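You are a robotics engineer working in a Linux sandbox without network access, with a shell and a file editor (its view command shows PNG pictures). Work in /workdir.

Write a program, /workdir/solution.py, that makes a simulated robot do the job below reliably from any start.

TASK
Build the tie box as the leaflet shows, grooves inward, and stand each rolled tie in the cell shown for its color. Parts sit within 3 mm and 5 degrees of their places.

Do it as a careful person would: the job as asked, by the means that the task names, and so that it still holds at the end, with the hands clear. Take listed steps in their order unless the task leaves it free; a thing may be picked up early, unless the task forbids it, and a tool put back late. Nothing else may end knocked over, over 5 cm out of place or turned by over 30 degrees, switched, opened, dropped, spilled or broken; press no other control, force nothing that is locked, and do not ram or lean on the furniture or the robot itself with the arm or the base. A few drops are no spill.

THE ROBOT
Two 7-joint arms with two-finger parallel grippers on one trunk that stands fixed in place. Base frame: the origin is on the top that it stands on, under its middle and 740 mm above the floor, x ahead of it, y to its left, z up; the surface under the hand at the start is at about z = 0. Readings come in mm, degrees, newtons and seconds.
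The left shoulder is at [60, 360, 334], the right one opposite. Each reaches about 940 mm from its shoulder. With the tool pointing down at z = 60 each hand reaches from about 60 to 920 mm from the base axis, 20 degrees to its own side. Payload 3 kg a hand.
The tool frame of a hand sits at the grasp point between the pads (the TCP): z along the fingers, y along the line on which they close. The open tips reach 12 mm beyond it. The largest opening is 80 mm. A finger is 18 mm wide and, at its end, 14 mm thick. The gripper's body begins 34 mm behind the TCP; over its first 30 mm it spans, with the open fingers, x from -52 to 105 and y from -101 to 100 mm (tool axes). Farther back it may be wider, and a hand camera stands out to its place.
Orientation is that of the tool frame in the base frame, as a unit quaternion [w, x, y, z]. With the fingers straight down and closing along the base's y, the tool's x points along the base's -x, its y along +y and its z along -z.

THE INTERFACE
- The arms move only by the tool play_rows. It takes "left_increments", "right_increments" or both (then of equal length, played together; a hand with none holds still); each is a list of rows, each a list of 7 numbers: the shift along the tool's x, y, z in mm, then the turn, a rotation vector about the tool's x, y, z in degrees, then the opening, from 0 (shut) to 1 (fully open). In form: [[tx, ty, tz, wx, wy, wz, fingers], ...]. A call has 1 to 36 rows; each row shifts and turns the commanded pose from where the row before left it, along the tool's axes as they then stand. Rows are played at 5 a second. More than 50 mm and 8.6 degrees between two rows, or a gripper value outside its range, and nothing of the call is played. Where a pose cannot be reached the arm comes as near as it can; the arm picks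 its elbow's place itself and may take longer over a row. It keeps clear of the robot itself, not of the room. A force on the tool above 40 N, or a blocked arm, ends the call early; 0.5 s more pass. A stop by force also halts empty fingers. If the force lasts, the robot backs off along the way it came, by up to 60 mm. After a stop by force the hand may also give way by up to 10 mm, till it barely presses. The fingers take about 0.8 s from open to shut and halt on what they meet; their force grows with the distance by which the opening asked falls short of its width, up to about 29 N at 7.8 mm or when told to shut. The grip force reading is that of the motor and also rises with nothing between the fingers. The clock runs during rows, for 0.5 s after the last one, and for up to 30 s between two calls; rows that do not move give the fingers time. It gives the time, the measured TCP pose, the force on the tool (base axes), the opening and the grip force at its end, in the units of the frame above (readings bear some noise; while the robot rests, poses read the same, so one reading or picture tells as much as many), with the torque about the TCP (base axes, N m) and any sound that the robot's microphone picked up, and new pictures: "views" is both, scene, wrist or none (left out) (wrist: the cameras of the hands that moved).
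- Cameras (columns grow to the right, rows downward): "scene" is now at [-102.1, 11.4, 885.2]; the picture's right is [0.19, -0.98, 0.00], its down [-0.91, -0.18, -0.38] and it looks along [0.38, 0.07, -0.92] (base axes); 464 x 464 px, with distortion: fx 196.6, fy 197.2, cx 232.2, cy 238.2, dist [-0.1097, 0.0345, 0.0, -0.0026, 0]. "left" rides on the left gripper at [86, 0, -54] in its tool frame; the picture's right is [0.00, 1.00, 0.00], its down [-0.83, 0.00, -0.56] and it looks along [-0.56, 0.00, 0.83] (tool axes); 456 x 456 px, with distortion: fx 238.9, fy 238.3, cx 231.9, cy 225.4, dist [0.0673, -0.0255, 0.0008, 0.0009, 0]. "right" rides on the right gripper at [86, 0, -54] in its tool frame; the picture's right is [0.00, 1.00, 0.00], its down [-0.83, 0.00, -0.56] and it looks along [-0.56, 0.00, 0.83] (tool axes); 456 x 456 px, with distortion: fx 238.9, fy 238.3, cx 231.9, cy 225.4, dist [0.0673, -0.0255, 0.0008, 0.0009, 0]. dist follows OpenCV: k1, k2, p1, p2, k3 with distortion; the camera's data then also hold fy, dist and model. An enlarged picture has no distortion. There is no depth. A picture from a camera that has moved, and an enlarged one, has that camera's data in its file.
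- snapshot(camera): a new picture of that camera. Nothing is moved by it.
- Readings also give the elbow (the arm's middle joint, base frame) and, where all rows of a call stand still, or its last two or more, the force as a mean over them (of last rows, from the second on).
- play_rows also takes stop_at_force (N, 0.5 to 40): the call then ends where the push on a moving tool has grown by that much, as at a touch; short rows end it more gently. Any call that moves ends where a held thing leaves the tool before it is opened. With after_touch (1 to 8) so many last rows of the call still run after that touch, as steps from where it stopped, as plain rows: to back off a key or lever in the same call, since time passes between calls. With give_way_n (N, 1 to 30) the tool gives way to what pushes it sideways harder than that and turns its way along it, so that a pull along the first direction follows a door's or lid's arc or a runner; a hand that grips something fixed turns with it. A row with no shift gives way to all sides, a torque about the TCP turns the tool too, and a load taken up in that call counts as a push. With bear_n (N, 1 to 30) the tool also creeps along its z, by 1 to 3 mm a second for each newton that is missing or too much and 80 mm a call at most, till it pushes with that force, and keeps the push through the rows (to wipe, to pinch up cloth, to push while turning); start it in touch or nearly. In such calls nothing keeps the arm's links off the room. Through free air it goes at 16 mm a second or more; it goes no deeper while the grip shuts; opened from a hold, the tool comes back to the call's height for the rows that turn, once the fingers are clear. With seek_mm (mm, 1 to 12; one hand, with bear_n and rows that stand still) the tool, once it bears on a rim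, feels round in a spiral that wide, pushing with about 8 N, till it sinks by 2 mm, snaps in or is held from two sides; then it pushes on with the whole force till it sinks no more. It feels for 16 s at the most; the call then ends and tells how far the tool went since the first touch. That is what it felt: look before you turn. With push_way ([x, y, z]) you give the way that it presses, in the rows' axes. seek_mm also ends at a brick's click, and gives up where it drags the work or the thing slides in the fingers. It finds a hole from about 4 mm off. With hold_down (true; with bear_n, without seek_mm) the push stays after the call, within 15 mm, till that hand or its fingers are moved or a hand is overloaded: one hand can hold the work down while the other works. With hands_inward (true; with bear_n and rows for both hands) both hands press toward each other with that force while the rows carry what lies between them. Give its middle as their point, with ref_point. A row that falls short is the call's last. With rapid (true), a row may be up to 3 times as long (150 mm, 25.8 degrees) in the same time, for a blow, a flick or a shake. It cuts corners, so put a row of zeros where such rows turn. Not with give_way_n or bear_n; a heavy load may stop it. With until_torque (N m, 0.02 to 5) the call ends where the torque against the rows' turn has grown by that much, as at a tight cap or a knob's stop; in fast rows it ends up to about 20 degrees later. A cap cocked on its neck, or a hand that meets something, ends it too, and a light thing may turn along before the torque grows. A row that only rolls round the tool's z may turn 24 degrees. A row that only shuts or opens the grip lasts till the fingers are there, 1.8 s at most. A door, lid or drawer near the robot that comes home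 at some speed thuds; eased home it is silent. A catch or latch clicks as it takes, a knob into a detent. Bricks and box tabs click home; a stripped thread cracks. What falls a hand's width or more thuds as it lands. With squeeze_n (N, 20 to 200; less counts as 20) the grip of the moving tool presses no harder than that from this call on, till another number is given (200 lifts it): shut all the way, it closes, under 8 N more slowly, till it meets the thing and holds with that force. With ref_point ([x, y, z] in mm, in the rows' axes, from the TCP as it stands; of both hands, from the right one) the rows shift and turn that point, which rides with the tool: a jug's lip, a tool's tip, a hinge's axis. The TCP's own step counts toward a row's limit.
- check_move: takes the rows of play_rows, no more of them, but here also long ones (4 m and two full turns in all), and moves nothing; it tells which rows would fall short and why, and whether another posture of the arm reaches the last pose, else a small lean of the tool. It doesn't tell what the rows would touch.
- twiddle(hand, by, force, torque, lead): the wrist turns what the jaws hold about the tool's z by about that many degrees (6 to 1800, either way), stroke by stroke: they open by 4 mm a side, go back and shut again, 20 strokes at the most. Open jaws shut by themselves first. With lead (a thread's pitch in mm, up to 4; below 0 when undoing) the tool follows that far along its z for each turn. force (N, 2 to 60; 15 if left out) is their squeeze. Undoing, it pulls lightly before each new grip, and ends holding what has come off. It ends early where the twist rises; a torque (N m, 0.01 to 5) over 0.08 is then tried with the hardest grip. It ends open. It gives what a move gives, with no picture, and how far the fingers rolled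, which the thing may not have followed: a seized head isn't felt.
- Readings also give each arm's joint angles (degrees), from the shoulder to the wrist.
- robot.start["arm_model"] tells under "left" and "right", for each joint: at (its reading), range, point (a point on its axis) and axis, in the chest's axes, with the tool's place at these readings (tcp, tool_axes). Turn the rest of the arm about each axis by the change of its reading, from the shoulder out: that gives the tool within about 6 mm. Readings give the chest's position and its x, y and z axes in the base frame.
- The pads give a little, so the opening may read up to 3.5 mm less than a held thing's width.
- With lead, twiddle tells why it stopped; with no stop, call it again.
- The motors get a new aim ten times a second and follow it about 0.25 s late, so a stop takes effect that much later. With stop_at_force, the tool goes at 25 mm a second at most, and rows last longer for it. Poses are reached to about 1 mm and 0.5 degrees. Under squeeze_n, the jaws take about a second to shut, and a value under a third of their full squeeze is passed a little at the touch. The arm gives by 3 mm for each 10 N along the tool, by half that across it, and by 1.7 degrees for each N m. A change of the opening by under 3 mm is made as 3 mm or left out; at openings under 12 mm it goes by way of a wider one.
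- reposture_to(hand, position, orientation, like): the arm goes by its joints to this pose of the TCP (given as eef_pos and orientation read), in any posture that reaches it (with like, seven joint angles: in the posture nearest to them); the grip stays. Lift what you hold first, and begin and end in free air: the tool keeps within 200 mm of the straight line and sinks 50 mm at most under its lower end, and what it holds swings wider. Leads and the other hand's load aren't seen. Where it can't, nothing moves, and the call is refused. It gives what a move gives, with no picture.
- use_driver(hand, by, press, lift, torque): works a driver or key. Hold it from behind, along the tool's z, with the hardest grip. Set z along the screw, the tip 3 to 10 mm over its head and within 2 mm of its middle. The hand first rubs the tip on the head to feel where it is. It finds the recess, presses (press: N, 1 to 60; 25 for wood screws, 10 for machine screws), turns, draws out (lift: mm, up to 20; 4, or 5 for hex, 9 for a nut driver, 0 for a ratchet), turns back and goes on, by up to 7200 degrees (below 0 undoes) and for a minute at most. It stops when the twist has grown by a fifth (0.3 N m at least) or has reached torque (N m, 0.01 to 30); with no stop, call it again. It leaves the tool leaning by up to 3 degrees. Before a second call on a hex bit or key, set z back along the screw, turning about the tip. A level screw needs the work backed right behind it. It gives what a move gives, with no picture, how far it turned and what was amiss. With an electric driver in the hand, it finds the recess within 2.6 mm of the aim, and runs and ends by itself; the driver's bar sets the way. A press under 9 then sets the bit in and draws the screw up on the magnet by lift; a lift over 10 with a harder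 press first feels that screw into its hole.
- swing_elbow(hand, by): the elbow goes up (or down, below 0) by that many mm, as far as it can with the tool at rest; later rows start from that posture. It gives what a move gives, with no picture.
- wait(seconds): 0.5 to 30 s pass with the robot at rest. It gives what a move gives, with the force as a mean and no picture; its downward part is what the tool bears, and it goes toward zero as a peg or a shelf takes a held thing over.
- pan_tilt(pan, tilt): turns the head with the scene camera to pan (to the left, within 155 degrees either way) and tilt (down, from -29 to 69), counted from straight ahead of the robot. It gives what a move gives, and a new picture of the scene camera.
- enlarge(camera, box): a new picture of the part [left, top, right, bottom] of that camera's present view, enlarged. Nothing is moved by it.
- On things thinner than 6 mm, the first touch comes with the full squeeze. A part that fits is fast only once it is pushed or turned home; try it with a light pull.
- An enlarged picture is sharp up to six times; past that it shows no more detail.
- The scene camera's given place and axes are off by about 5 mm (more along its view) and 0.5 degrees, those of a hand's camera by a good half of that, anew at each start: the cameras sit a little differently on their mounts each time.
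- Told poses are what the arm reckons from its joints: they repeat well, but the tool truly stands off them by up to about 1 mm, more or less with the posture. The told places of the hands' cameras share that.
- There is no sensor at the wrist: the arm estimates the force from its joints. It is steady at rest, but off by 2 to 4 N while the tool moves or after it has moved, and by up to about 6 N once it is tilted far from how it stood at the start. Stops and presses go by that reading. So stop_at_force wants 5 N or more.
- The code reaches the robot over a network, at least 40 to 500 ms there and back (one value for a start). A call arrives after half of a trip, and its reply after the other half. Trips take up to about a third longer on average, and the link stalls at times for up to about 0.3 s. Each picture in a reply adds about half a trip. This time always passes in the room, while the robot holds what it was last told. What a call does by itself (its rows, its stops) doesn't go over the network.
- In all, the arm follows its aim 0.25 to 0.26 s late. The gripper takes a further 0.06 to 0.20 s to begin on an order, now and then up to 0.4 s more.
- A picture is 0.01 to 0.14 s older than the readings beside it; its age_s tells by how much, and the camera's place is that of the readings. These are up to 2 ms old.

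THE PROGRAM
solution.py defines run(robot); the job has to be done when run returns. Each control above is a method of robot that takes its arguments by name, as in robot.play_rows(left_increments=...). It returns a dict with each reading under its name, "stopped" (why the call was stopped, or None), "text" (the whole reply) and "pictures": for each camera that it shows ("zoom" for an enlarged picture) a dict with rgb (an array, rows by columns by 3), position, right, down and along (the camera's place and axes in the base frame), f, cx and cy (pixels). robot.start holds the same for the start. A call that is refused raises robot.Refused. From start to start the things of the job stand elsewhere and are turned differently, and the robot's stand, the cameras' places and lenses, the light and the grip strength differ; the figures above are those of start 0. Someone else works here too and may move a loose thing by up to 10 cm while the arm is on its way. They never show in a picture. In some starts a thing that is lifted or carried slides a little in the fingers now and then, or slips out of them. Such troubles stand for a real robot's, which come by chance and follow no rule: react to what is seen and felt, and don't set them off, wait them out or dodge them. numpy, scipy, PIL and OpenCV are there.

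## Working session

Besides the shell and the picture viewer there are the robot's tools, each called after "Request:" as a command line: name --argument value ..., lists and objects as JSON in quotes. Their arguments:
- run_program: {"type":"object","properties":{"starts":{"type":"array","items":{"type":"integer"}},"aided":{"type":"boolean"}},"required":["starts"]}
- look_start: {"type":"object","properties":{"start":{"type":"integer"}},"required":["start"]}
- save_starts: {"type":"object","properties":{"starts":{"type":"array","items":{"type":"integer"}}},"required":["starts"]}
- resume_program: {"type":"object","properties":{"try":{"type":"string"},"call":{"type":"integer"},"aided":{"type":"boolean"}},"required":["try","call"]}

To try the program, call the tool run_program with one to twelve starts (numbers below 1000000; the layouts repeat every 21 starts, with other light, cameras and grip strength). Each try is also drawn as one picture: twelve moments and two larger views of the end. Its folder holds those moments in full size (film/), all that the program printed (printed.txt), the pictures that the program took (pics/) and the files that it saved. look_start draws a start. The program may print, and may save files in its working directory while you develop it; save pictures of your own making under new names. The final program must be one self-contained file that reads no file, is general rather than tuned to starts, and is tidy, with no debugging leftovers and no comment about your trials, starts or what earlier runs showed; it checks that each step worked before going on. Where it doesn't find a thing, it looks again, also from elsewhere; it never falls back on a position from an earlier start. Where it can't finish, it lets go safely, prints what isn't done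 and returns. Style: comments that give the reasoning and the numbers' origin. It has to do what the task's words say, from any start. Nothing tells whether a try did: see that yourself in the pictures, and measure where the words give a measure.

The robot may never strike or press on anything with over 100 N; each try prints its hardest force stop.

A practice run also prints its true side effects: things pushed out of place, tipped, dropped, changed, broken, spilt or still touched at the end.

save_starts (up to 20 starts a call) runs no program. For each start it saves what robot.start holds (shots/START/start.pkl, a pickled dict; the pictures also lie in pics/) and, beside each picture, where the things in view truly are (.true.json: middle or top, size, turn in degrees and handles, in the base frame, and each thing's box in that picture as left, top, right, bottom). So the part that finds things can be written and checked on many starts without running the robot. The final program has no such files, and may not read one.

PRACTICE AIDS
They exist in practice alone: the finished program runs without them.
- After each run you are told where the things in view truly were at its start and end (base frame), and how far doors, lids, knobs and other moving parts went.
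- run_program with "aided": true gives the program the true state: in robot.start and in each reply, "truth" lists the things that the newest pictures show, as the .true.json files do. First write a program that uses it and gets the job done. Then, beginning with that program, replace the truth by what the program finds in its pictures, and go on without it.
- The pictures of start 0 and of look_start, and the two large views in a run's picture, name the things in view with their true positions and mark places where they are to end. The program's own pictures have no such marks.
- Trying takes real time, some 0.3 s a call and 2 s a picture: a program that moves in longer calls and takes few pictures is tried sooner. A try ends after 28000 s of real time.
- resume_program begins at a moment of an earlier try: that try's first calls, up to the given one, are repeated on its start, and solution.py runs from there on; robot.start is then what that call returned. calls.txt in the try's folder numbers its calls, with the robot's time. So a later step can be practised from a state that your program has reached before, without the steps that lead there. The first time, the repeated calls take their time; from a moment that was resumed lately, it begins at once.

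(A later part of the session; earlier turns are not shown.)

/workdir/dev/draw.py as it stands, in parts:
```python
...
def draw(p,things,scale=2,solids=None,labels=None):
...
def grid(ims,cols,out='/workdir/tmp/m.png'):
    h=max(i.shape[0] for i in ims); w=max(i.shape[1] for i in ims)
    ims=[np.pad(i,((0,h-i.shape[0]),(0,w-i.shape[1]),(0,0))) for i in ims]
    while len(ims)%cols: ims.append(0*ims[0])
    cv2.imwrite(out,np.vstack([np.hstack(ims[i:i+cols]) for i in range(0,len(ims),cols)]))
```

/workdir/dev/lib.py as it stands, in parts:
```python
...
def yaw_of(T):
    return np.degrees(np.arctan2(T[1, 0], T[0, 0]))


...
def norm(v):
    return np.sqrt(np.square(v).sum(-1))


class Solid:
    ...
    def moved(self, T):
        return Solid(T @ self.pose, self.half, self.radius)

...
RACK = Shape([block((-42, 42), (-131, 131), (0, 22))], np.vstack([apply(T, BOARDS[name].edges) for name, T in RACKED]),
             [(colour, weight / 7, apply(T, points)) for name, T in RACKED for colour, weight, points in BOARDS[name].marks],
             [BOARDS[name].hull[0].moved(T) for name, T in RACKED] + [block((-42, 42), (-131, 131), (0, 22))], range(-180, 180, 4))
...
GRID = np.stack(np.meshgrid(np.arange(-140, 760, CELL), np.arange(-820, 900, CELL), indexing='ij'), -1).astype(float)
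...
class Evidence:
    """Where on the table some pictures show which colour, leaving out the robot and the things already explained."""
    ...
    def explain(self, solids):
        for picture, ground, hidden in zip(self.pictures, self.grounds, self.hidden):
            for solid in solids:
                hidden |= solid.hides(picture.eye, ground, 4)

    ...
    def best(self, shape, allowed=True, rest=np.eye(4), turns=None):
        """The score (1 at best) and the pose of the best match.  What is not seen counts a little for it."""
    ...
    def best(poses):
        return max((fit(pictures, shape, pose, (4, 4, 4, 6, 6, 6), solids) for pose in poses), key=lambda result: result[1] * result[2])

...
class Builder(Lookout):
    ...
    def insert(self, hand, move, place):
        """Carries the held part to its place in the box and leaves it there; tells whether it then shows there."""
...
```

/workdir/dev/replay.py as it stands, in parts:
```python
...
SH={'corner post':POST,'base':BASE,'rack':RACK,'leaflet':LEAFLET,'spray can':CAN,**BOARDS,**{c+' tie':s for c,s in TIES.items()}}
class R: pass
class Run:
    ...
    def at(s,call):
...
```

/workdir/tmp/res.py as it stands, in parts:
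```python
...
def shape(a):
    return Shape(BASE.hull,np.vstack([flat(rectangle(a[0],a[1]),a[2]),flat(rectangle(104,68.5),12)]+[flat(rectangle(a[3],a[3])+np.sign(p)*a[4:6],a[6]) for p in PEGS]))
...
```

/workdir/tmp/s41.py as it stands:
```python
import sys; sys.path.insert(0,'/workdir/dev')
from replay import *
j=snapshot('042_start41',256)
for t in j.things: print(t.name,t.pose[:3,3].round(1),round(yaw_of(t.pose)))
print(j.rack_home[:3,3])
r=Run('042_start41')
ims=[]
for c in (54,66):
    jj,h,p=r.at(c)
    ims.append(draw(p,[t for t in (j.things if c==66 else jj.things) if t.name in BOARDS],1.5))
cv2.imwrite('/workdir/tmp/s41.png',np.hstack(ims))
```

```bash
cd /workdir && sed -i 's/^class R: pass/class R:\n    Refused=RuntimeError/' dev/replay.py && python tmp/s41.py >/dev/null; cat src/e_vision.py
```

```text
# ---------------------------------------------------------------------------------------------- finding things by colour

# Colours as measured against the table top, which takes out each camera's cast and exposure:
# log(red / green), log(blue / green), the tolerance of these two, and the range of log(brightness).
COLOURS = {
    'table': (0, 0, .09, -1, .7), 'red': (1.15, .2, .42, -2, .5), 'blue': (-.25, .75, .3, -2, .5),
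    'yellow': (.33, -.95, .3, -1.2, .8), 'green': (-.6, -.3, .27, -2, .2), 'purple': (.52, .8, .27, -2, .5),
    'white': (.12, .1, .08, -.25, 1.2), 'felt': (.17, .02, .08, -.3, .6), 'post': (.38, -.36, .16, -1.3, .6),
    'dark wood': (.44, -.14, .17, -1.5, -.2), 'red wood': (.75, -.35, .24, -2.2, .1), 'pale wood': (.27, -.25, .13, -.9, .7),
    'teal': (-.7, .05, .3, -2, 0)}
CELL = 4    # of the grid on which things are searched; it covers the table
GRID = np.stack(np.meshgrid(np.arange(-140, 760, CELL), np.arange(-820, 900, CELL), indexing='ij'), -1).astype(float)


def look_up(values, points):
    """What a map on the grid holds at these points."""
    return Picture.sample(values.astype(np.float32), (points[..., 1::-1] - GRID[0, 0, ::-1]) / CELL)


def tints(picture):
    """The picture in the terms of COLOURS."""
    colours = picture.colours()
    table = norm(colours[..., :2] - picture.green) < .07
    return colours - (np.median(colours[table], 0) if table.mean() > .02 else (*picture.green, np.median(colours[..., 2])))


def likeness(tint, colour):
    red, blue, tolerance, dark, bright = COLOURS[colour]
    lit = np.clip(np.minimum(tint[..., 2] - dark, bright - tint[..., 2]) / .15 + .5, 0, 1)
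    return (np.clip(2.5 - 1.5 * norm(tint[..., :2] - (red, blue)) / tolerance, 0, 1) * lit).astype(np.float32)


def covered(picture, points, solids, grow):
    """Which points are hidden in the picture by the robot or by one of the solids."""
    rays = points - picture.eye
    hidden = np.zeros(len(points), bool)
    for solid in solids:
        hidden |= solid.hides(picture.eye, points, grow)
    for solid, margin in picture.screens:
        hidden |= solid.hides(picture.eye, points, margin)
    centres, lengths = picture.spheres[:, :3] - picture.eye, norm(rays)[:, None]
    along = np.clip(rays / lengths @ centres.T, 0, lengths)
    misses = norm(centres) ** 2 - 2 * along * (rays / lengths @ centres.T) + along ** 2
    return hidden | (misses < picture.spheres[:, 3] ** 2).any(1)


class Evidence:
    """Where on the table some pictures show which colour, leaving out the robot and the things already explained."""

    def __init__(self, pictures):
        self.pictures, self.tints = pictures, [tints(picture) for picture in pictures]
        pixels = lattice(*[np.arange(1.5, len(pictures[0].rgb) + 8, 4)] * 2, [0])[:, 1::-1]
        self.grounds = [picture.on_level(pixels, 0) for picture in pictures]
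        self.hidden = [covered(picture, ground, [], 0) for picture, ground in zip(pictures, self.grounds)]

    def explain(self, solids):
        for picture, ground, hidden in zip(self.pictures, self.grounds, self.hidden):
            for solid in solids:
                hidden |= solid.hides(picture.eye, ground, 4)

    def level(self, colour, z):
        """How much each cell of the grid, at height z, looks like the colour, and whether it is seen at all."""
        total = np.zeros(GRID.shape, np.float32)
        for picture, tint, hidden in zip(self.pictures, self.tints, self.hidden):
            side = round(len(hidden) ** .5)
            seen = cv2.resize(1 - hidden.reshape(side, side).astype(np.float32), None, fx=4, fy=4)[:len(tint), :len(tint)]
            corner = np.r_[GRID[0, 0], z] - picture.eye
            rays = picture.pose[:3, :3].T @ np.c_[(0, CELL, 0), (CELL, 0, 0), corner]
            lens = np.array([[picture.f, 0, picture.centre[0]], [0, picture.f, picture.centre[1]], [0, 0, 1]])
            warped = cv2.warpPerspective(np.dstack([likeness(tint, colour) * seen, seen]), lens @ rays, GRID.shape[1::-1],
                                         flags=cv2.INTER_LINEAR | cv2.WARP_INVERSE_MAP)
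            total += warped * ((GRID - GRID[0, 0]) @ picture.pose[:2, 2] + corner @ picture.pose[:3, 2] > 0)[..., None]
        return total[..., 0] / np.maximum(total[..., 1], 1), np.minimum(total[..., 1], 1)

    def patch(self, colour, allowed):
        """The place with most of that colour on it, and what share of a square of 20 mm that is."""
        share = np.where(allowed, cv2.blur(self.level(colour, 12)[0], (5, 5)), 0)
        return share.max(), GRID[np.unravel_index(share.argmax(), share.shape)]

    def best(self, shape, allowed=True, rest=np.eye(4), turns=None):
        """The score (1 at best) and the pose of the best match.  What is not seen counts a little for it."""
        layers = {}
        for colour, weight, points in shape.marks:
            for x, y, z in apply(rest, points):
                layers.setdefault((colour, round(z / 2) * 2), []).append((x, y, weight / len(points)))
        maps = {key: self.level(*key) for key in layers}
        maps = {key: like + .3 * (1 - seen) for key, (like, seen) in maps.items()}
        half = int(max(norm(np.array(points)[:, :2]).max() for points in layers.values()) / CELL) + 1
        found = []
        for turn in turns or shape.turns:
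            score = 0
            for key, points in layers.items():
                kernel = np.zeros((2 * half + 1,) * 2, np.float32)
                cells = np.round(np.array(points)[:, :2] @ rot(2, turn)[:2, :2].T / CELL).astype(int) + half
                np.add.at(kernel, tuple(cells.T), np.array(points)[:, 2])
                score = score + cv2.filter2D(maps[key], -1, kernel, borderType=cv2.BORDER_REPLICATE)
            score = np.where(allowed, cv2.GaussianBlur(score, (3, 3), 0), -1)
            at = np.unravel_index(score.argmax(), score.shape)
            found.append((float(score[at]), upright(*GRID[at], 0, turn) @ rest))
        return max(found, key=lambda match: match[0])


# ---------------------------------------------------------------------------------------------- measuring things by edges

def gradients(picture):
    """The colour gradients along the picture's columns and rows, and the least one that stands for an edge."""
    if picture.gradients is None:
        smooth = cv2.GaussianBlur(picture.rgb, (0, 0), .9)
        du, dv = (cv2.Sobel(smooth, -1, *order, scale=1 / 8) for order in ((1, 0), (0, 1)))
        grain = np.percentile(np.hypot(norm(du), norm(dv)), 30)
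        picture.gradients = du, dv, 1.5 * grain + .008 * smooth.mean(-1)
    return picture.gradients


def visible_edges(picture, shape, pose, solids, spacing):
    """Points about `spacing` pixels apart on those edges that the picture should show, and their directions."""
    edges, eye = shape.edges, apply(inv(pose), picture.eye)
    ends = picture.pixels(apply(pose, edges))
    counts = np.clip(norm(ends[:, 1] - ends[:, 0]) / spacing, 0, 200).round().astype(int)
    index = np.repeat(np.arange(len(edges)), counts)
    share = np.concatenate([(np.arange(count) + .5) / max(count, 1) for count in counts])
    ways = edges[index, 1] - edges[index, 0]
    points = edges[index, 0] + share[:, None] * ways
    placed = apply(pose, points)
    keep = picture.inside(picture.pixels(placed), 4) & ((placed - picture.eye) @ picture.pose[:3, 2] > 15)
    for solid in shape.blocks:
        keep &= ~solid.hides(eye, points, -.3)
    keep[keep] = ~covered(picture, placed[keep], solids, .7)
    return points[keep], ways[keep] / norm(ways[keep])[:, None]


def normals_of(picture, pose, points, ways):
    pixels = picture.pixels(apply(pose, points))
    along = picture.pixels(apply(pose, points + ways)) - pixels
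    return pixels, along[:, ::-1] * (-1, 1) / (norm(along)[:, None] + 1e-9)


def search(picture, shape, pose, ranges, solids):
    """Tries a grid of shifts and turns within `ranges`, then finer ones, for the pose whose edges lie best on
    the picture's.  Returns the length of edge that agrees, in pixels, and that pose."""
    du, dv, floor = gradients(picture)
    uu, vv, uv = (du * du).sum(-1), (dv * dv).sum(-1), (du * dv).sum(-1)
    # Edges as vectors of twice their angle, so that they can be blurred; strong ones count no more than clear ones.
    field = np.dstack([uu - vv, 2 * uv]) / (uu + vv + (2.5 * floor) ** 2)[..., None]
    pixel = norm(apply(pose, (0, 0, shape.height / 2)) - picture.eye) / picture.f
    levers = np.r_[1, 1, 1, np.radians([max(shape.size, shape.height) * .7] * 2 + [shape.size * .7])]
    spans = np.array(ranges) * levers
    while True:
        step = max(spans.max() / (80, 18, 5, 3)[(spans > 0).sum() - 1], .8 * pixel)
        points, ways = visible_edges(picture, shape, pose, solids, max(5, step / pixel))
        if len(points) < 6:
            return 0, pose
        moves = np.array(list(itertools.product(*[np.linspace(-s, s, 2 * int(np.ceil(s / step)) + 1) for s in spans]))) / levers
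        turns = pose[:3, :3] @ Rotation.from_rotvec(moves[:, 3:], degrees=True).as_matrix()
        pixels = picture.pixels(points @ np.swapaxes(turns, 1, 2) + apply(pose, moves[:, None, :3]))
        x, y = normals_of(picture, pose, points, ways)[1].T
        blurred = cv2.GaussianBlur(field, (0, 0), max(.6 * step / pixel, .6))
        scores = (picture.sample(blurred, pixels) * np.c_[x * x - y * y, 2 * x * y]).sum((1, 2))
        pose = pose @ motion(moves[scores.argmax()])
        if step <= 1.5 * pixel:
            return 5 * scores.max(), pose
        spans = np.minimum(spans, 1.5 * step)


def match_edges(picture, shape, pose, solids, reach):
    """For points on the model's edges, the nearest edge in the picture within `reach` pixels across them.

    Returns the points that have one, the normals, the edges' places along these, and the directions of all edges tried.
    """
    points, ways = visible_edges(picture, shape, pose, solids, 4)
    if not len(points):
        return points, np.zeros((0, 2)), np.zeros(0), ways
    pixels, normals = normals_of(picture, pose, points, ways)
    du, dv, floor = gradients(picture)
    steps = np.arange(-reach - .5, reach + .6, .5)
    n = normals[:, None, None]
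    probes = pixels[:, None, None] + n * steps[:, None, None] + n[..., ::-1] * (-1, 1) * [[-1.5], [0], [1.5]]
    across = norm((picture.sample(du, probes) * n[..., :1] + picture.sample(dv, probes) * n[..., 1:]).mean(2))
    across /= picture.sample(floor, pixels)[:, None]
    before, here, after = across[:, :-2], across[:, 1:-1], across[:, 2:]
    merit = np.where((here > before) & (here >= after) & (here > 1.3), np.sqrt(here) * np.exp(-(steps[1:-1] / reach) ** 2), 0)
    rows, best = np.arange(len(points)), merit.argmax(1)
    before, here, after = before[rows, best], here[rows, best], after[rows, best]
    offsets = steps[1:-1][best] + .25 * (before - after) / np.minimum(before - 2 * here + after, -1e-6)
    found = merit.max(1) > 0
    return points[found], normals[found], ((pixels * normals).sum(1) + offsets)[found], np.vstack([ways[found], ways[~found]])


def misfit(picture, pose, matches):
    points, normals, places, _ = matches
    return (picture.pixels(apply(pose, points)) * normals).sum(1) - places


def fit(pictures, shape, pose, spread, solids, prior=None):
    """Refines a nearly right pose.  `spread` tells how far it may be off `prior` along and about its own axes.

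    Returns the pose, the share of its visible edges that lie on edges of the pictures, and their length in pixels.
    A wrong pose may well fit all edges of one direction, so the share is held to that of the worse direction.
    """
    prior, spread = pose if prior is None else prior, np.maximum(spread, 1e-3)
    for reach in 4, 3, 2:
        matches = [match_edges(picture, shape, pose, solids, reach) for picture in pictures]
        for _ in range(3):
            errors = np.array([np.concatenate([misfit(picture, pose @ motion(v), m) for picture, m in zip(pictures, matches)])
                               for v in np.vstack([np.zeros(6), .01 * np.eye(6)])])
            J, weights = (errors[1:] - errors[0]) / .01, 1 / (1 + (errors[0] / (.25 * reach)) ** 2)
            pose = pose @ motion(np.linalg.solve(J * weights @ J.T + np.diag(spread ** -2.),
                                                 difference(pose, prior) / spread ** 2 - J * weights @ errors[0]))
    agreeing = np.abs(errors[0]) < 1.2
    tried, good = np.vstack([m[3] for m in matches]), np.vstack([m[3][:len(m[0])] for m in matches])[agreeing]
    few = 4 + len(tried) / 12    # so few points of a direction prove nothing
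    by_direction = ((good ** 2).sum(0) + few) / ((tried ** 2).sum(0) + few)
    return pose, min(len(good) / max(len(tried), 1), by_direction[:2].min() + .1), 4 * len(good)


def find_roll(picture, pose, reach, solids):
    """Finds the middle of a tie's top, round which the lines of its spiral run, within `reach` mm of the pose.

    Returns the pose and how well the edges there run round it: 0.55 to 0.8 on a tie, under 0.25 elsewhere.
    """
    step, radius = .5, 22
    span = np.arange(-reach - radius, reach + radius + .1, step)
    points = apply(pose, lattice(span, span, [75]))
    pixels = picture.pixels(points)
    top = np.log(picture.sample(picture.rgb.max(-1), pixels) + 3).reshape(len(span), -1)
    slope = np.stack(np.gradient(cv2.GaussianBlur(top, (0, 0), 1.2)), -1) @ (1, 1j)
    seen = (picture.inside(pixels) & ~covered(picture, points, solids, 1)).reshape(top.shape)
    around = lattice(*[np.arange(-radius, radius + .1, step)] * 2, [0]) @ (1, 1j, 0)
    band = (np.abs(around) > 6) & (np.abs(around) < radius)
    kernel = (band * np.exp(-2j * np.angle(around))).reshape(round(len(around) ** .5), -1) / band.sum()
    scores = fftconvolve(seen * slope ** 2 / (np.abs(slope) ** 2 + .02 ** 2), kernel, 'valid').real
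    # A spiral's curves have their centres on a small circle, so the peak is smoothed over that.
    best = np.array(np.unravel_index(cv2.GaussianBlur(scores, (0, 0), 1.5 / step).argmax(), scores.shape))
    return pose @ frame((*(best * step - reach), 0)), scores.max()


def calibrate(camera, pictures, base, solids, camera_spread, base_spread):
    """Finds how the camera truly sits, from pictures of the base, and corrects the base's pose with it."""
    matches = []
    for picture in pictures:
        pose = search(picture, BASE, base.pose, (34, 34, 0, 0, 0, 5), solids)[1]
        pose = search(picture, BASE, pose, (8, 8, 10, 0, 0, 1), solids)[1]
        pose, share, length = fit([picture], BASE, pose, (9, 9, 6, 1, 1, 3), solids)
        if share < .75 or length < 100:
            raise Trouble(f'the {camera.name} camera does not see the base clearly')
        matches.append(match_edges(picture, BASE, pose, solids, 2))
    # Besides, each view may be off a little by itself, as the arm's told poses are.
    spread = np.r_[camera_spread, base_spread, np.tile([.3] * 3 + [.06] * 3, len(pictures))]

    def errors(scaled):
        v = (scaled * spread).reshape(-1, 6)
        for picture, own in zip(pictures, v[2:]):
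            picture.pose = picture.told @ motion(v[0] + own)
        pixels = np.concatenate([misfit(picture, base.pose @ motion(v[1]), m) for picture, m in zip(pictures, matches)])
        return np.r_[np.arcsinh(3 * pixels) / 3, scaled]

    result = least_squares(errors, np.zeros(len(spread)))
    v = (result.x * spread).reshape(-1, 6)
    if np.abs(v[2:, :3]).max() > 1.5:
        raise Trouble(f'the views of the {camera.name} camera do not agree')
    camera.correction, base.pose = motion(v[0]), base.pose @ motion(v[1])
    for picture in pictures:
        picture.pose = picture.told @ camera.correction
    return result, v  #D


# ---------------------------------------------------------------------------------------------- parts that have fallen

def votes(picture, colour, things, on_table, spot):
    """For every second pixel: how far the view is free, and how well (up to 1) or badly (down to -1) a part of
    that colour would explain the pixel, compared with what is known to be there."""
    tint, ground = tints(picture)[::2, ::2], picture.ground(2)
    # The gaps of a tie's spiral and its stripes, up to 5 mm wide, are filled in.
    side = 2 * round(1.25 * picture.f / norm(picture.eye - spot)) + 1
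    like = cv2.morphologyEx(likeness(tint, colour), cv2.MORPH_CLOSE, np.ones((side, side))).ravel()
    tint, free = tint.reshape(-1, 3), np.ones(len(ground))
    known = likeness(tint, 'table')
    for thing in things:
        entry = np.min([solid.entry(picture.eye, ground, 1) for solid in thing.solids], 0)
        front = entry < free
        free[front] = entry[front]
        known[front] = np.max([likeness(tint[front], mark[0]) for mark in thing.shape.marks], 0)
    hidden = covered(picture, ground, [], 0) | (look_up(on_table, ground) < 1)    # the floor is as brown as the parts
    layers = np.c_[free * norm(ground - picture.eye), ~hidden * (like - np.maximum(known, .4 - like))]
    return layers.astype(np.float32).reshape(round(len(ground) ** .5), -1, 2)


def find_anyhow(pictures, shape, things, on_table, spot, reach):
    """Finds a part by its colour in pictures from different sides, however it lies within `reach` mm of the spot.

    Many random poses each climb to where the part's outline covers most of its colour; the worst drop out on the way.
    Returns the best score (about 1 if all is seen well) and the last few poses.
    """
    random, hull = np.random.default_rng(0), shape.hull[0]
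    skin = apply(hull.pose, random.uniform(-1, 1, (20000, 3)) * (hull.half + 1))
    skin = skin[np.abs(hull.distance(skin)) < 1][:700]
    normals = np.stack([hull.distance(skin + d) - hull.distance(skin - d) for d in .05 * np.eye(3)], -1) * 10
    skin -= normals * hull.distance(skin)[:, None] + hull.pose[:3, 3]
    sharp = [votes(picture, shape.marks[0][0], things, on_table, (*spot, 20)) for picture in pictures]

    def blurred(mm):
        sigmas = [max(mm * picture.f / norm(picture.eye - (*spot, 20)) / 2, .5) for picture in pictures]
        return [np.dstack([layers[..., 0], cv2.GaussianBlur(layers[..., 1], (0, 0), sigma)]) for layers, sigma in zip(sharp, sigmas)]

    def score(maps, points, normals=None):
        total = 0
        for picture, layers in zip(pictures, maps):
            rays, pixels = picture.eye - points, picture.pixels(points)
            free, vote = np.moveaxis(picture.sample(layers, pixels / 2), -1, 0)
            facing = 1 if normals is None else np.maximum((normals * rays).sum(-1), 0) / norm(rays)
            total = total + facing * vote * (picture.inside(pixels) & (norm(rays) < free + 5))
        return 4 * total.mean(-1) / len(pictures)    # a convex body shows a quarter of its skin

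    middles = random.uniform((*(spot - reach), 3), (*(spot + reach), 110), (40000, 3))
    middles = middles[np.argsort(-score(blurred(3), middles[:, None]))[random.integers(600, size=800) ** 2 // 600]]
    turns = Rotation.random(800, random_state=0).as_matrix()
    turns[::2] = rot(2, random.uniform(0, 360, 400)) @ rot(0, random.choice((0, 90), 400))    # standing or lying flat
    levers = np.sqrt((hull.half ** 2).sum() - hull.half ** 2)
    for step, keep in (14, 400), (10, 200), (7, 100), (5, 50), (3, 24), (2, 12), (1, 6):
        maps, count = blurred(step / 2), int(100 + 600 / step)
        for _ in range(5):
            moves = random.normal(0, step, (len(middles), 6, 6)) * (random.random((len(middles), 6, 6)) < .5)
            moves[:, 0] = 0
            middles = middles[:, None] + moves[..., :3]
            turns = turns[:, None] @ Rotation.from_rotvec(moves[..., 3:].reshape(-1, 3) / levers).as_matrix().reshape(-1, 6, 3, 3)
            axes, up = np.swapaxes(turns, -1, -2), np.abs(turns[..., 2, :])
            lowest = up @ (hull.half - (hull.radius, hull.radius, 0)) + hull.radius * norm(up[..., :2])
            middles[..., 2] = np.maximum(middles[..., 2], lowest)    # nothing sinks into the table
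            scores = score(maps, skin[:count] @ axes + middles[..., None, :], normals[:count] @ axes)
            best = np.arange(len(scores)), scores.argmax(1)
            middles, turns, scores = middles[best], turns[best], scores[best]
        order = np.argsort(-scores)[:keep]
        middles, turns = middles[order], turns[order]
    return scores.max(), [frame(middle, R) @ inv(shape.middle) for middle, R in zip(middles, turns)]


def top_shows(picture, pose, solids):
    """1 if the picture shows a post's brass dot or its socket where the pose has them, -1 if the other way round, else 0."""
    for sign, z in (1, POST.height), (-1, 0):
        points = apply(pose, np.vstack([core(2, [z]), ring([(-8, -8), (-8, 0), (0, -8), (-8, 8), (8, -8)], [z])]))
        ray, pixels = picture.eye - points[0], picture.pixels(points)
        if sign * pose[:3, 2] @ ray > .25 * norm(ray) and picture.inside(pixels).all() and not covered(picture, points, solids, 0).any():
            # Against the wood round it the socket is darker and redder (0.3 to 0.9 by this measure), the dot less blue (0 to -1.1).
            tint = picture.sample(tints(picture), pixels)
            hollow = (np.median(tint[:9], 0) - np.median(tint[9:], 0)) @ (2, 1, -.4)
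            return sign * (int(hollow < .05) - int(hollow > .22))
    return 0


def at_rest(shape, pose, tolerance):
    """The pose in which the part lies or stands flat on the table or the base, if that is within the tolerance."""
    if shape.round:
        pose = pose @ upright(0, 0, 0, np.degrees(np.arctan2(pose[2, 1], pose[2, 0])))
    up = pose[2, :3]
    face = np.sign(up) * (np.abs(up) == np.abs(up).max())
    R = pose[:3, :3] @ Rotation.align_vectors([up], [face])[0].as_matrix()
    rest = upright(*(pose @ shape.middle)[:2, 3]) @ shape.resting(R)
    points = shape.edges.reshape(-1, 3)
    off, z = min((norm(apply(raised(rest, z), points) - apply(pose, points)).max(), z) for z in (0, FLOOR))
    return raised(rest, z) if off < tolerance else pose


def measure_anyhow(pictures, shape, poses, solids):
    """Picks the best of some rough poses by the part's edges, and tells which way round it is.  None if none fits."""
    if shape.round:    # a tie's two ends are alike
        pose = poses[0] if poses[0][2, 2] > 0 else shape.turned_over(poses[0], rot(0, 180))
        return at_rest(shape, pose, 8)

    def best(poses):
        return max((fit(pictures, shape, pose, (4, 4, 4, 6, 6, 6), solids) for pose in poses), key=lambda result: result[1] * result[2])

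    flips = rot(2, np.arange(0, 360, 90)) if shape is POST else [np.eye(3), *(rot(axis, 180) for axis in range(3))]
    pose = best([shape.turned_over(pose, R) for pose in poses for R in flips])[0]
    pose, share, length = best([shape.turned_over(pose, R) for R in flips])
    log('  anyhow %.2f %d' % (share, length), [top_shows(picture, pose, solids) for picture in pictures] if shape is POST else '')  #D
    if shape is POST and sum(top_shows(picture, pose, solids) for picture in pictures) < 0:
        pose = shape.turned_over(pose, POST_END_FOR_END)
    elif shape.thickness == 9 and pose[2, 2] < 0:    # a wall's two edges are alike
        pose = shape.turned_over(pose, rot(1, 180))
    return at_rest(shape, pose, 2.5) if share > .55 and length > 200 else None
```

View /workdir/tmp/s41.png

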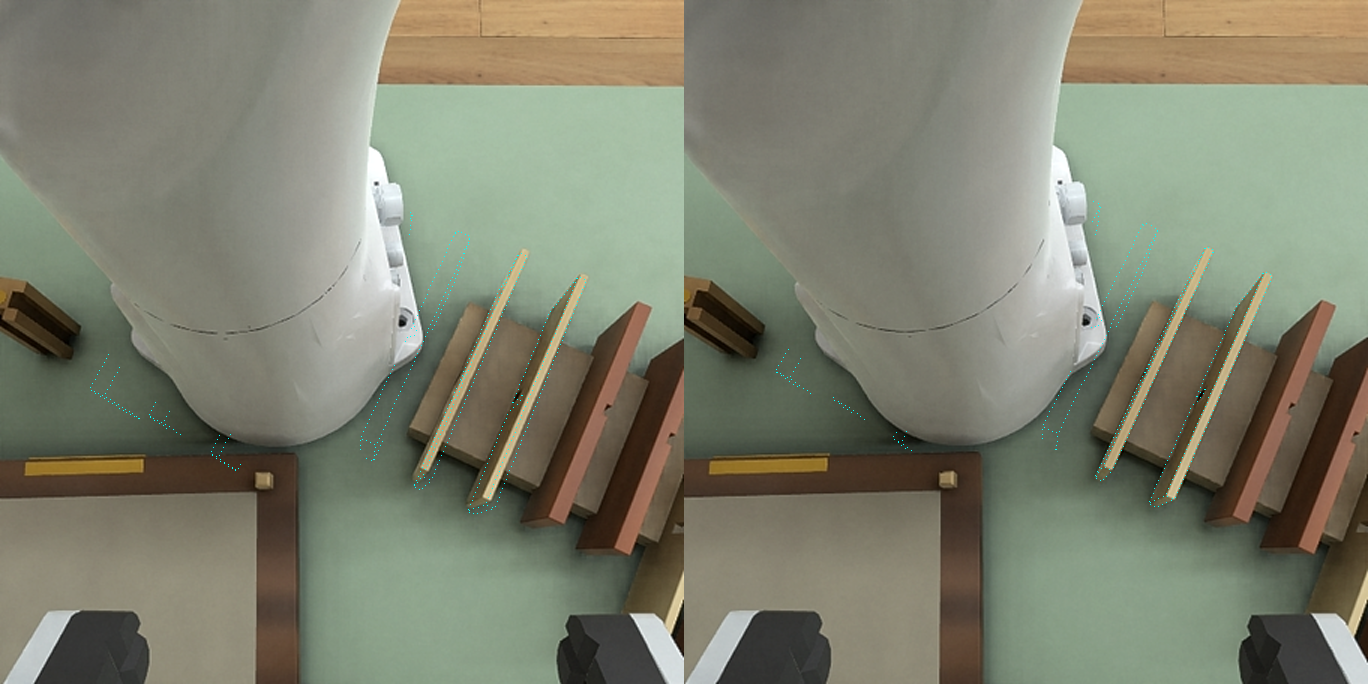

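```bash
cd /workdir && cat src/d_things.py | sed -n 1,177p; grep -n "def foot" -A12 src/b_arm.py
```

```text
# ---------------------------------------------------------------------------------------------- the things

def loop(points):
    """The edges of a closed polygon."""
    points = np.asarray(points, float)
    return np.stack([points, np.roll(points, -1, 0)], 1)


def prism(outline, axis, low, high):
    """The edges of an outline that is drawn out along an axis."""
    ends = [np.insert(np.array(outline, float), axis, at, 1) for at in (low, high)]
    return np.vstack([loop(ends[0]), loop(ends[1]), np.stack(ends, 1)])


def rectangle(half_x, half_y, notches=(), depth=0):
    """A rectangle round the origin, with notches 6 mm wide in its +y side."""
    cuts = [(x + dx, half_y - dy) for x in sorted(notches, reverse=True) for dx, dy in ((3, 0), (3, depth), (-3, depth), (-3, 0))]
    return np.array([(-half_x, -half_y), (half_x, -half_y), (half_x, half_y), *cuts, (-half_x, half_y)], float)


def flat(outline, z):
    return loop(np.insert(np.array(outline, float), 2, z, 1))


def circle(radius, count=24):
    return radius * rot(2, np.arange(count) * 360 / count)[:, :2, 0]


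def lattice(xs, ys, zs):
    return np.array(list(itertools.product(xs, ys, zs)), float)


class Shape:
    """What a kind of thing looks like, in its own frame: z up from the middle of its foot.

    hull: the solids that a hand must avoid.  blocks: finer ones that tell which of its own edges are hidden.
    marks: (colour, weight, points); points in it should show its colour, those round it (weight < 0) should not.
    """

    def __init__(self, hull, edges, marks=(), blocks=None, turns=(0,)):
        self.hull, self.edges, self.marks, self.blocks, self.turns = hull, edges, marks, blocks or hull, turns
        self.half = hull[0].half
        self.height = 2 * self.half[2]
        self.size = norm(edges[..., :2]).max()
        self.thickness, self.round, self.long = 2 * self.half[1], bool(hull[0].radius), self.half[0] > 30
        self.middle = frame((0, 0, self.half[2]))

    def resting(self, R):
        """The pose on the table, with the middle over the origin, after quarter turns R."""
        return frame((0, 0, np.abs(R[2]) @ self.half), R) @ inv(self.middle)

    def outline(self, eye):
        """The shape with only those of its edges that bound it as it is seen from a point in its own frame."""
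        middles = self.edges.mean(1)
        aside = np.cross(middles - eye, self.edges[:, 1] - middles)
        hits = [np.isfinite(self.hull[0].entry(eye, middles + mm * aside / norm(aside)[:, None], 0)) for mm in (.05, -.05)]
        return Shape(self.hull, self.edges[~(hits[0] & hits[1])])

    def turned_over(self, pose, R):
        """The pose after a turn R about the middle."""
        return pose @ self.middle @ frame(R=R) @ inv(self.middle)


def board(length, thickness, height, colour, edges):
    along = np.linspace(-length / 2 + 5, length / 2 - 5, 12)
    marks = [(colour, 1, lattice(along, [0], [height - 4])), (colour, -.3, lattice([-length / 2 - 12, length / 2 + 12], [0], [height - 4]))]
    return Shape([block((-length / 2, length / 2), (-thickness / 2, thickness / 2), (0, height))], edges, marks)


def wall(length, grooves):
    return board(length, 9, 50, 'red wood', prism(rectangle(length / 2, 4.5, grooves, 3), 2, 0, 50))


def divider(length, slots, way):
    """Its slots reach half way through, from the top (way 1) or from below (way -1)."""
    return board(length, 5, 46, 'pale wood', prism(rectangle(length / 2, 23, slots, 23) * (1, way) + (0, 23), 1, -2.5, 2.5))


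def cylinder(radius, height, marks):
    return Shape([block((-radius, radius), (-radius, radius), (0, height), radius)],
                 np.vstack([flat(circle(radius), 0), flat(circle(radius), height)]), marks)


def core(radius, zs):
    return np.array([(x, y, z) for x, y in [(0, 0), *circle(radius, 8)] for z in zs])


def ring(outline, zs):
    return np.array([(x, y, z) for x, y in outline for z in zs])


# The kit's sizes, measured in close pictures.  Every groove, slot and socket is 1 mm wider than what goes into it.
FLOOR = 18                   # top of the base
PEG = np.array([108.5, 73])  # the pegs stand at the four mirror images of this point; the walls run between them
PITCH = 71                   # from one cell to the next
PEGS = lattice((-1, 1), (-1, 1), [0])[:, :2] * PEG
PLATE = lattice(range(-28, 29, 4), [-87], [FLOOR + 1])    # the brass plate marks the front

POST = Shape(
    [block((-12, 12), (-12, 12), (0, 60))],
    prism([(-12, -12), (12, -12), (12, -5), (6, -5), (6, 5), (12, 5), (12, 12), (5, 12), (5, 6), (-5, 6), (-5, 12), (-12, 12)], 2, 0, 60),
    [('post', 1, core(7, (6, 30, 54))), ('post', -.7, ring(circle(28, 12), (6, 54)))],
    [block(xs, ys, (0, 60)) for xs, ys in (((-12, 6), (-12, 6)), ((-12, 12), (-12, -5)), ((-12, -5), (-12, 12)), ((5, 12), (5, 12)))])
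POST_END_FOR_END = rot(2, 90) @ rot(0, 180)    # leaves its grooves where they were
BOARDS = {'long wall': wall(204, (-PITCH / 2, PITCH / 2)), 'short wall': wall(133, (0,)),
          'long divider': divider(213, (-PITCH / 2, PITCH / 2), 1), 'cross divider': divider(142, (0,), -1)}
TIES = {colour: cylinder(26, 75, [(colour, 1, core(18, (10, 40, 70))), (colour, -.7, ring(circle(40, 12), (10, 70)))])
        for colour in ('red', 'blue', 'yellow', 'green', 'purple', 'white')}
BASE = Shape(
    [block((-126.5, 126.5), (-91, 91), (0, FLOOR))] + [block((x - 4, x + 4), (y - 4, y + 4), (0, 32)) for x, y in PEGS],
    np.vstack([flat(rectangle(126.4, 90.8), FLOOR - .4), flat(rectangle(103, 67.5), FLOOR + 1)]),
    [('dark wood', .5, np.vstack([lattice(range(-90, 91, 12), (-76, 76), [FLOOR]),
                                  lattice((-119, -112, 112, 119), range(-56, 57, 12), [FLOOR])])),
     ('felt', .5, lattice(range(-96, 97, 16), range(-60, 61, 15), [FLOOR])),
     ('dark wood', -.5, np.vstack([lattice(range(-120, 121, 12), (-104, -58, 58, 104), [FLOOR]),
                                   lattice((-140, -94, 94, 140), range(-56, 57, 12), [FLOOR])]))],
    turns=range(-180, 0, 4))

# The rack holds the boards side by side, 36 mm apart and 8 mm over the table.
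RACKED = [(name, upright(0, 36 * (i - 3), 8)) for i, name in enumerate(
    ['cross divider'] * 2 + ['short wall'] * 2 + ['long divider'] + ['long wall'] * 2)]
RACK = Shape([block((-42, 42), (-131, 131), (0, 22))], np.vstack([apply(T, BOARDS[name].edges) for name, T in RACKED]),
             [(colour, weight / 7, apply(T, points)) for name, T in RACKED for colour, weight, points in BOARDS[name].marks],
             [BOARDS[name].hull[0].moved(T) for name, T in RACKED] + [block((-42, 42), (-131, 131), (0, 22))], range(-180, 180, 4))

# The leaflet is an A3 sheet that leans back by 30 degrees; SHEET leads from its frame to that of its face.
SHEET = frame((0, 0, 1), rot(0, 60))
LEAFLET = Shape(
    [block((-220, 220), (0, 305), (-6, 6)).moved(T @ SHEET) for T in (np.eye(4), upright(0, 300, 0, 180))],
    apply(SHEET, np.vstack([flat(rectangle(212, 149) + (0, 149), 0), flat(rectangle(48, 34.5) + (102, 45), 0)])),
    [('white', 1, apply(SHEET, lattice((-200, -170, -30, 0, 30, 170, 200), (10, 40, 70), [0]))),
     ('white', -.6, lattice(range(-200, 201, 25), [-14], [0])), ('white', -.4, apply(SHEET, lattice((-228, 228), (10, 40, 70), [0])))],
    [block((-213, 213), (0, 300), (-6, 0)).moved(SHEET)], range(-130, -49, 4))
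PLAN = SHEET @ frame((102, 45, 0))    # the view from above, drawn at a scale of 0.38
PLAN_SCALE = 0.38

# The spray can is no part of the job, but it is tall and as yellow as one of the ties.
CAN = cylinder(28, 210, [('yellow', .7, core(14, (15, 55, 95, 135))), ('teal', .6, core(14, (185,))),
                         ('yellow', -.3, ring(circle(48, 12), (15, 95)))])

LOOSE = {**{colour + ' tie': (shape, 1) for colour, shape in TIES.items()}, 'corner post': (POST, 4)}    # shape and number
KIT = {**LOOSE, **{name: (shape, [other for other, _ in RACKED].count(name)) for name, shape in BOARDS.items()}}


class Thing:
    def __init__(self, name, shape, pose):
        self.name, self.shape, self.pose = name, shape, pose
        self.place = None     # once it is in the box: where it should be, in the base's frame
        self.seat = None      # and where it was seen to be

    @property
    def solids(self):
        return [solid.moved(self.pose) for solid in self.shape.hull]

    @property
    def fallen(self):
        return tilt_of(self.pose) > 6

    @property
    def spot(self):
        return (self.pose @ self.shape.middle)[:2, 3]

    def corners(self, margin=0):
        """The corners of a box round it, with a margin at the sides."""
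        points, grow = self.shape.edges.reshape(-1, 3), margin * (1 - np.abs(self.pose[2, :3]))
        return apply(self.pose, lattice(*np.c_[points.min(0) - grow, points.max(0) + grow]))


def together(things, origin):
    """One shape for things that stand together, in the frame `origin`."""
    parts = [(thing.shape, inv(origin) @ thing.pose) for thing in things]
    return Shape([solid.moved(T) for shape, T in parts for solid in shape.hull],
                 np.vstack([apply(T, shape.edges) for shape, T in parts]),
                 [(colour, weight / len(parts), apply(T, points)) for shape, T in parts for colour, weight, points in shape.marks],
                 [solid.moved(T) for shape, T in parts for solid in shape.blocks], range(-180, 180, 4))
136:    def foot(self):
137-        """The arm's fixed column and its mounting plate."""
138-        return [solid.moved(frame((*self.shoulder[:2], 0))) for solid in (
139-            block((-58, 58), (-58, 58), (0, 230), 58), block((-150, 68), (-70, 70), (0, 100), 66),
140-            block((-160, 76), (-92, 92), (0, 20), 70))]
141-
142-    def preserve(self):
143-        """The room round the foot that the robot keeps the other arm out of: mainly a box, with 10 mm to spare."""
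144-        return [solid.moved(frame((*self.shoulder[:2], 0))) for solid in (
145-            block((-68, 68), (-68, 68), (0, 230), 68), block((-165, 79), (-87, 87), (0, 149)),
146-            block((-100, 100), (-75, 75), (0, 149), 75))]
147-
148-    def unlike(self, q, others):
```

```bash
cd /workdir && cat > tmp/s41b.py <<'E'
import sys; sys.path.insert(0,'/workdir/dev')
from replay import *
for run in ('042_start41','042_start20'):
    r=Run(run)
    calls=sorted(r.st)
    print(run,[(c,r.st[c]['hand']) for c in calls[:18]])
    tiles=[r.at(c)[2] for c in calls[:3]]
    wide=[r.at(c)[2] for c in calls[13:14]]
    j=r.at(calls[13])[0]
    for pics in (tiles,wide,tiles+wide):
        ev=Evidence(pics)
        ev.explain([s.moved(t.pose) for t in (j.leaflet,j.base) for s in t.shape.blocks])
        for allowed in (True,norm(GRID-(136,575))<20):
            s,p=ev.best(RACK,allowed); print(len(pics),round(s,2),p[:2,3],round(yaw_of(p)))
    if run.endswith('41'): grid([draw(p,[],1.3) for p in tiles[2:]+wide],2)
E
python tmp/s41b.py
```

```text
042_start41 [(8, None), (9, None), (10, None), (11, None), (14, 'left'), (17, 'left'), (20, 'left'), (23, 'left'), (30, 'right'), (33, 'right'), (37, 'right'), (42, 'right'), (48, 'left'), (51, 'left'), (54, 'left'), (60, 'right'), (66, 'left'), (69, None)]
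3 0.27 [180. 520.] 4
3 0.26 [148. 564.] -24
1 0.41 [ 64. 412.] 156
1 0.41 [132. 576.] -24
4 0.42 [ 64. 412.] 156
4 0.41 [144. 572.] -28
042_start20 [(8, None), (9, None), (10, None), (11, None), (14, 'left'), (17, 'left'), (20, 'left'), (24, 'left'), (31, 'right'), (34, 'right'), (37, 'right'), (40, 'right'), (46, 'left'), (49, 'left'), (52, 'left'), (56, None), (57, None), (58, None)]
3 0.26 [180. 520.] 8
3 0.25 [136. 560.] -16
1 0.44 [132. 576.] -24
1 0.44 [132. 576.] -24
4 0.45 [132. 576.] -24
4 0.45 [132. 576.] -24
```

View /workdir/tmp/m.png

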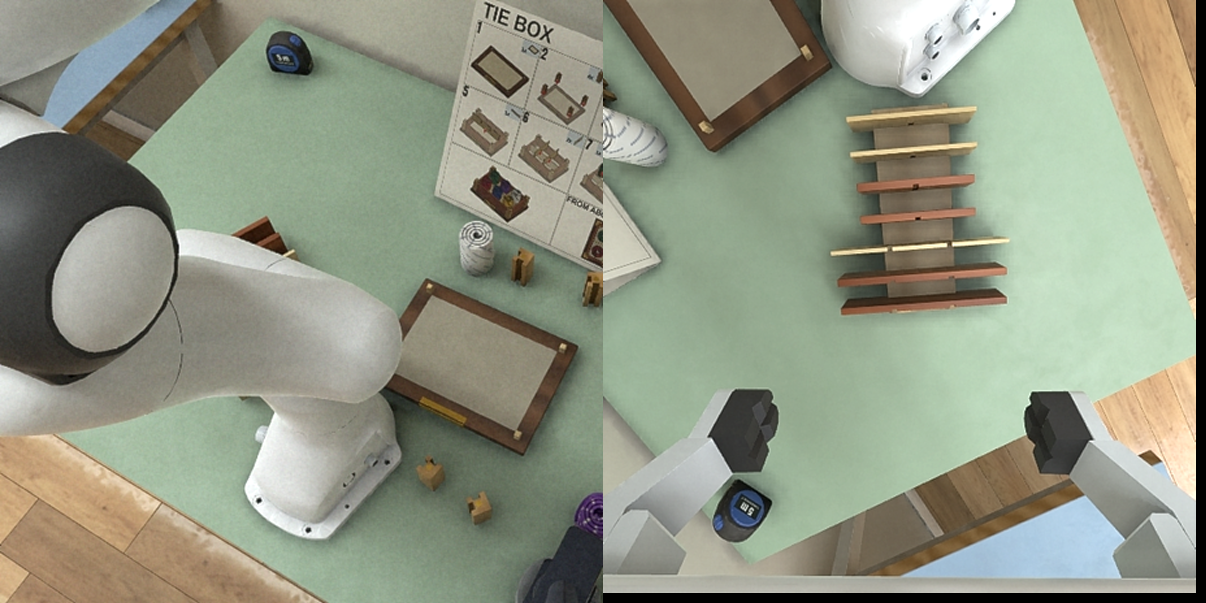

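```bash
cd /workdir && for d in runs/03[0-9]_start* runs/04*_start*; do [ -f $d/log.txt ] && grep -q '^CAL' $d/log.txt && awk '/^rack /{r=$2} /^leaflet/{printf "%.2f ", r; exit}' $d/log.txt; done; echo; cat tmp/ed.py
cat > tmp/s41c.py <<'E'
import sys; sys.path.insert(0,'/workdir/dev')
from replay import *
for run in ('042_start41','042_start20','041_start20'):
    r=Run(run)
    calls=sorted(r.st)
    tiles=[r.at(c)[2] for c in calls[:3]]
    wide=[r.at(c)[2] for c in calls[13:14]]
    j=r.at(calls[13])[0]
    ev=Evidence(tiles+wide)
    ev.explain([s.moved(t.pose) for t in (j.leaflet,j.base) for s in t.shape.blocks])
    ok=(norm(GRID-(60,360))>125)&(GRID[...,0]>-120)&(GRID[...,0]<684)&(GRID[...,1]>-440)
    for allowed in (ok,ok&(norm(GRID-(136,575))>25)):
        s,p=ev.best(RACK,allowed); print(round(s,2),p[:2,3],round(yaw_of(p)))
E
python tmp/s41c.py
```

```text
0.95 0.96 0.98 0.97 0.98 0.94 0.98 0.94 0.98 0.98 0.98 0.96 0.97 0.99 0.98 0.99 0.96 0.98 0.97 0.96 0.98 0.94 0.98 0.95 0.98 0.98 0.98 0.97 0.96 0.97 0.61 
def sub(f,a,b,n=1):
    f='/workdir/src/'+{'a':'a_head','b':'b_arm','c':'c_hand','d':'d_things','e':'e_vision','f':'f_plan','g':'g_look','h':'h_build'}.get(f,f)+'.py'
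    s=open(f).read(); assert s.count(a)>=1,(f,a); assert n!=1 or s.count(a)==1,('many',f,a); open(f,'w').write(s.replace(a,b))
0.41 [144. 572.] -28
0.36 [164. 560.] -24
0.45 [132. 576.] -24
0.38 [160. 564.] -24
0.45 [132. 576.] -24
0.38 [160. 564.] -24
```

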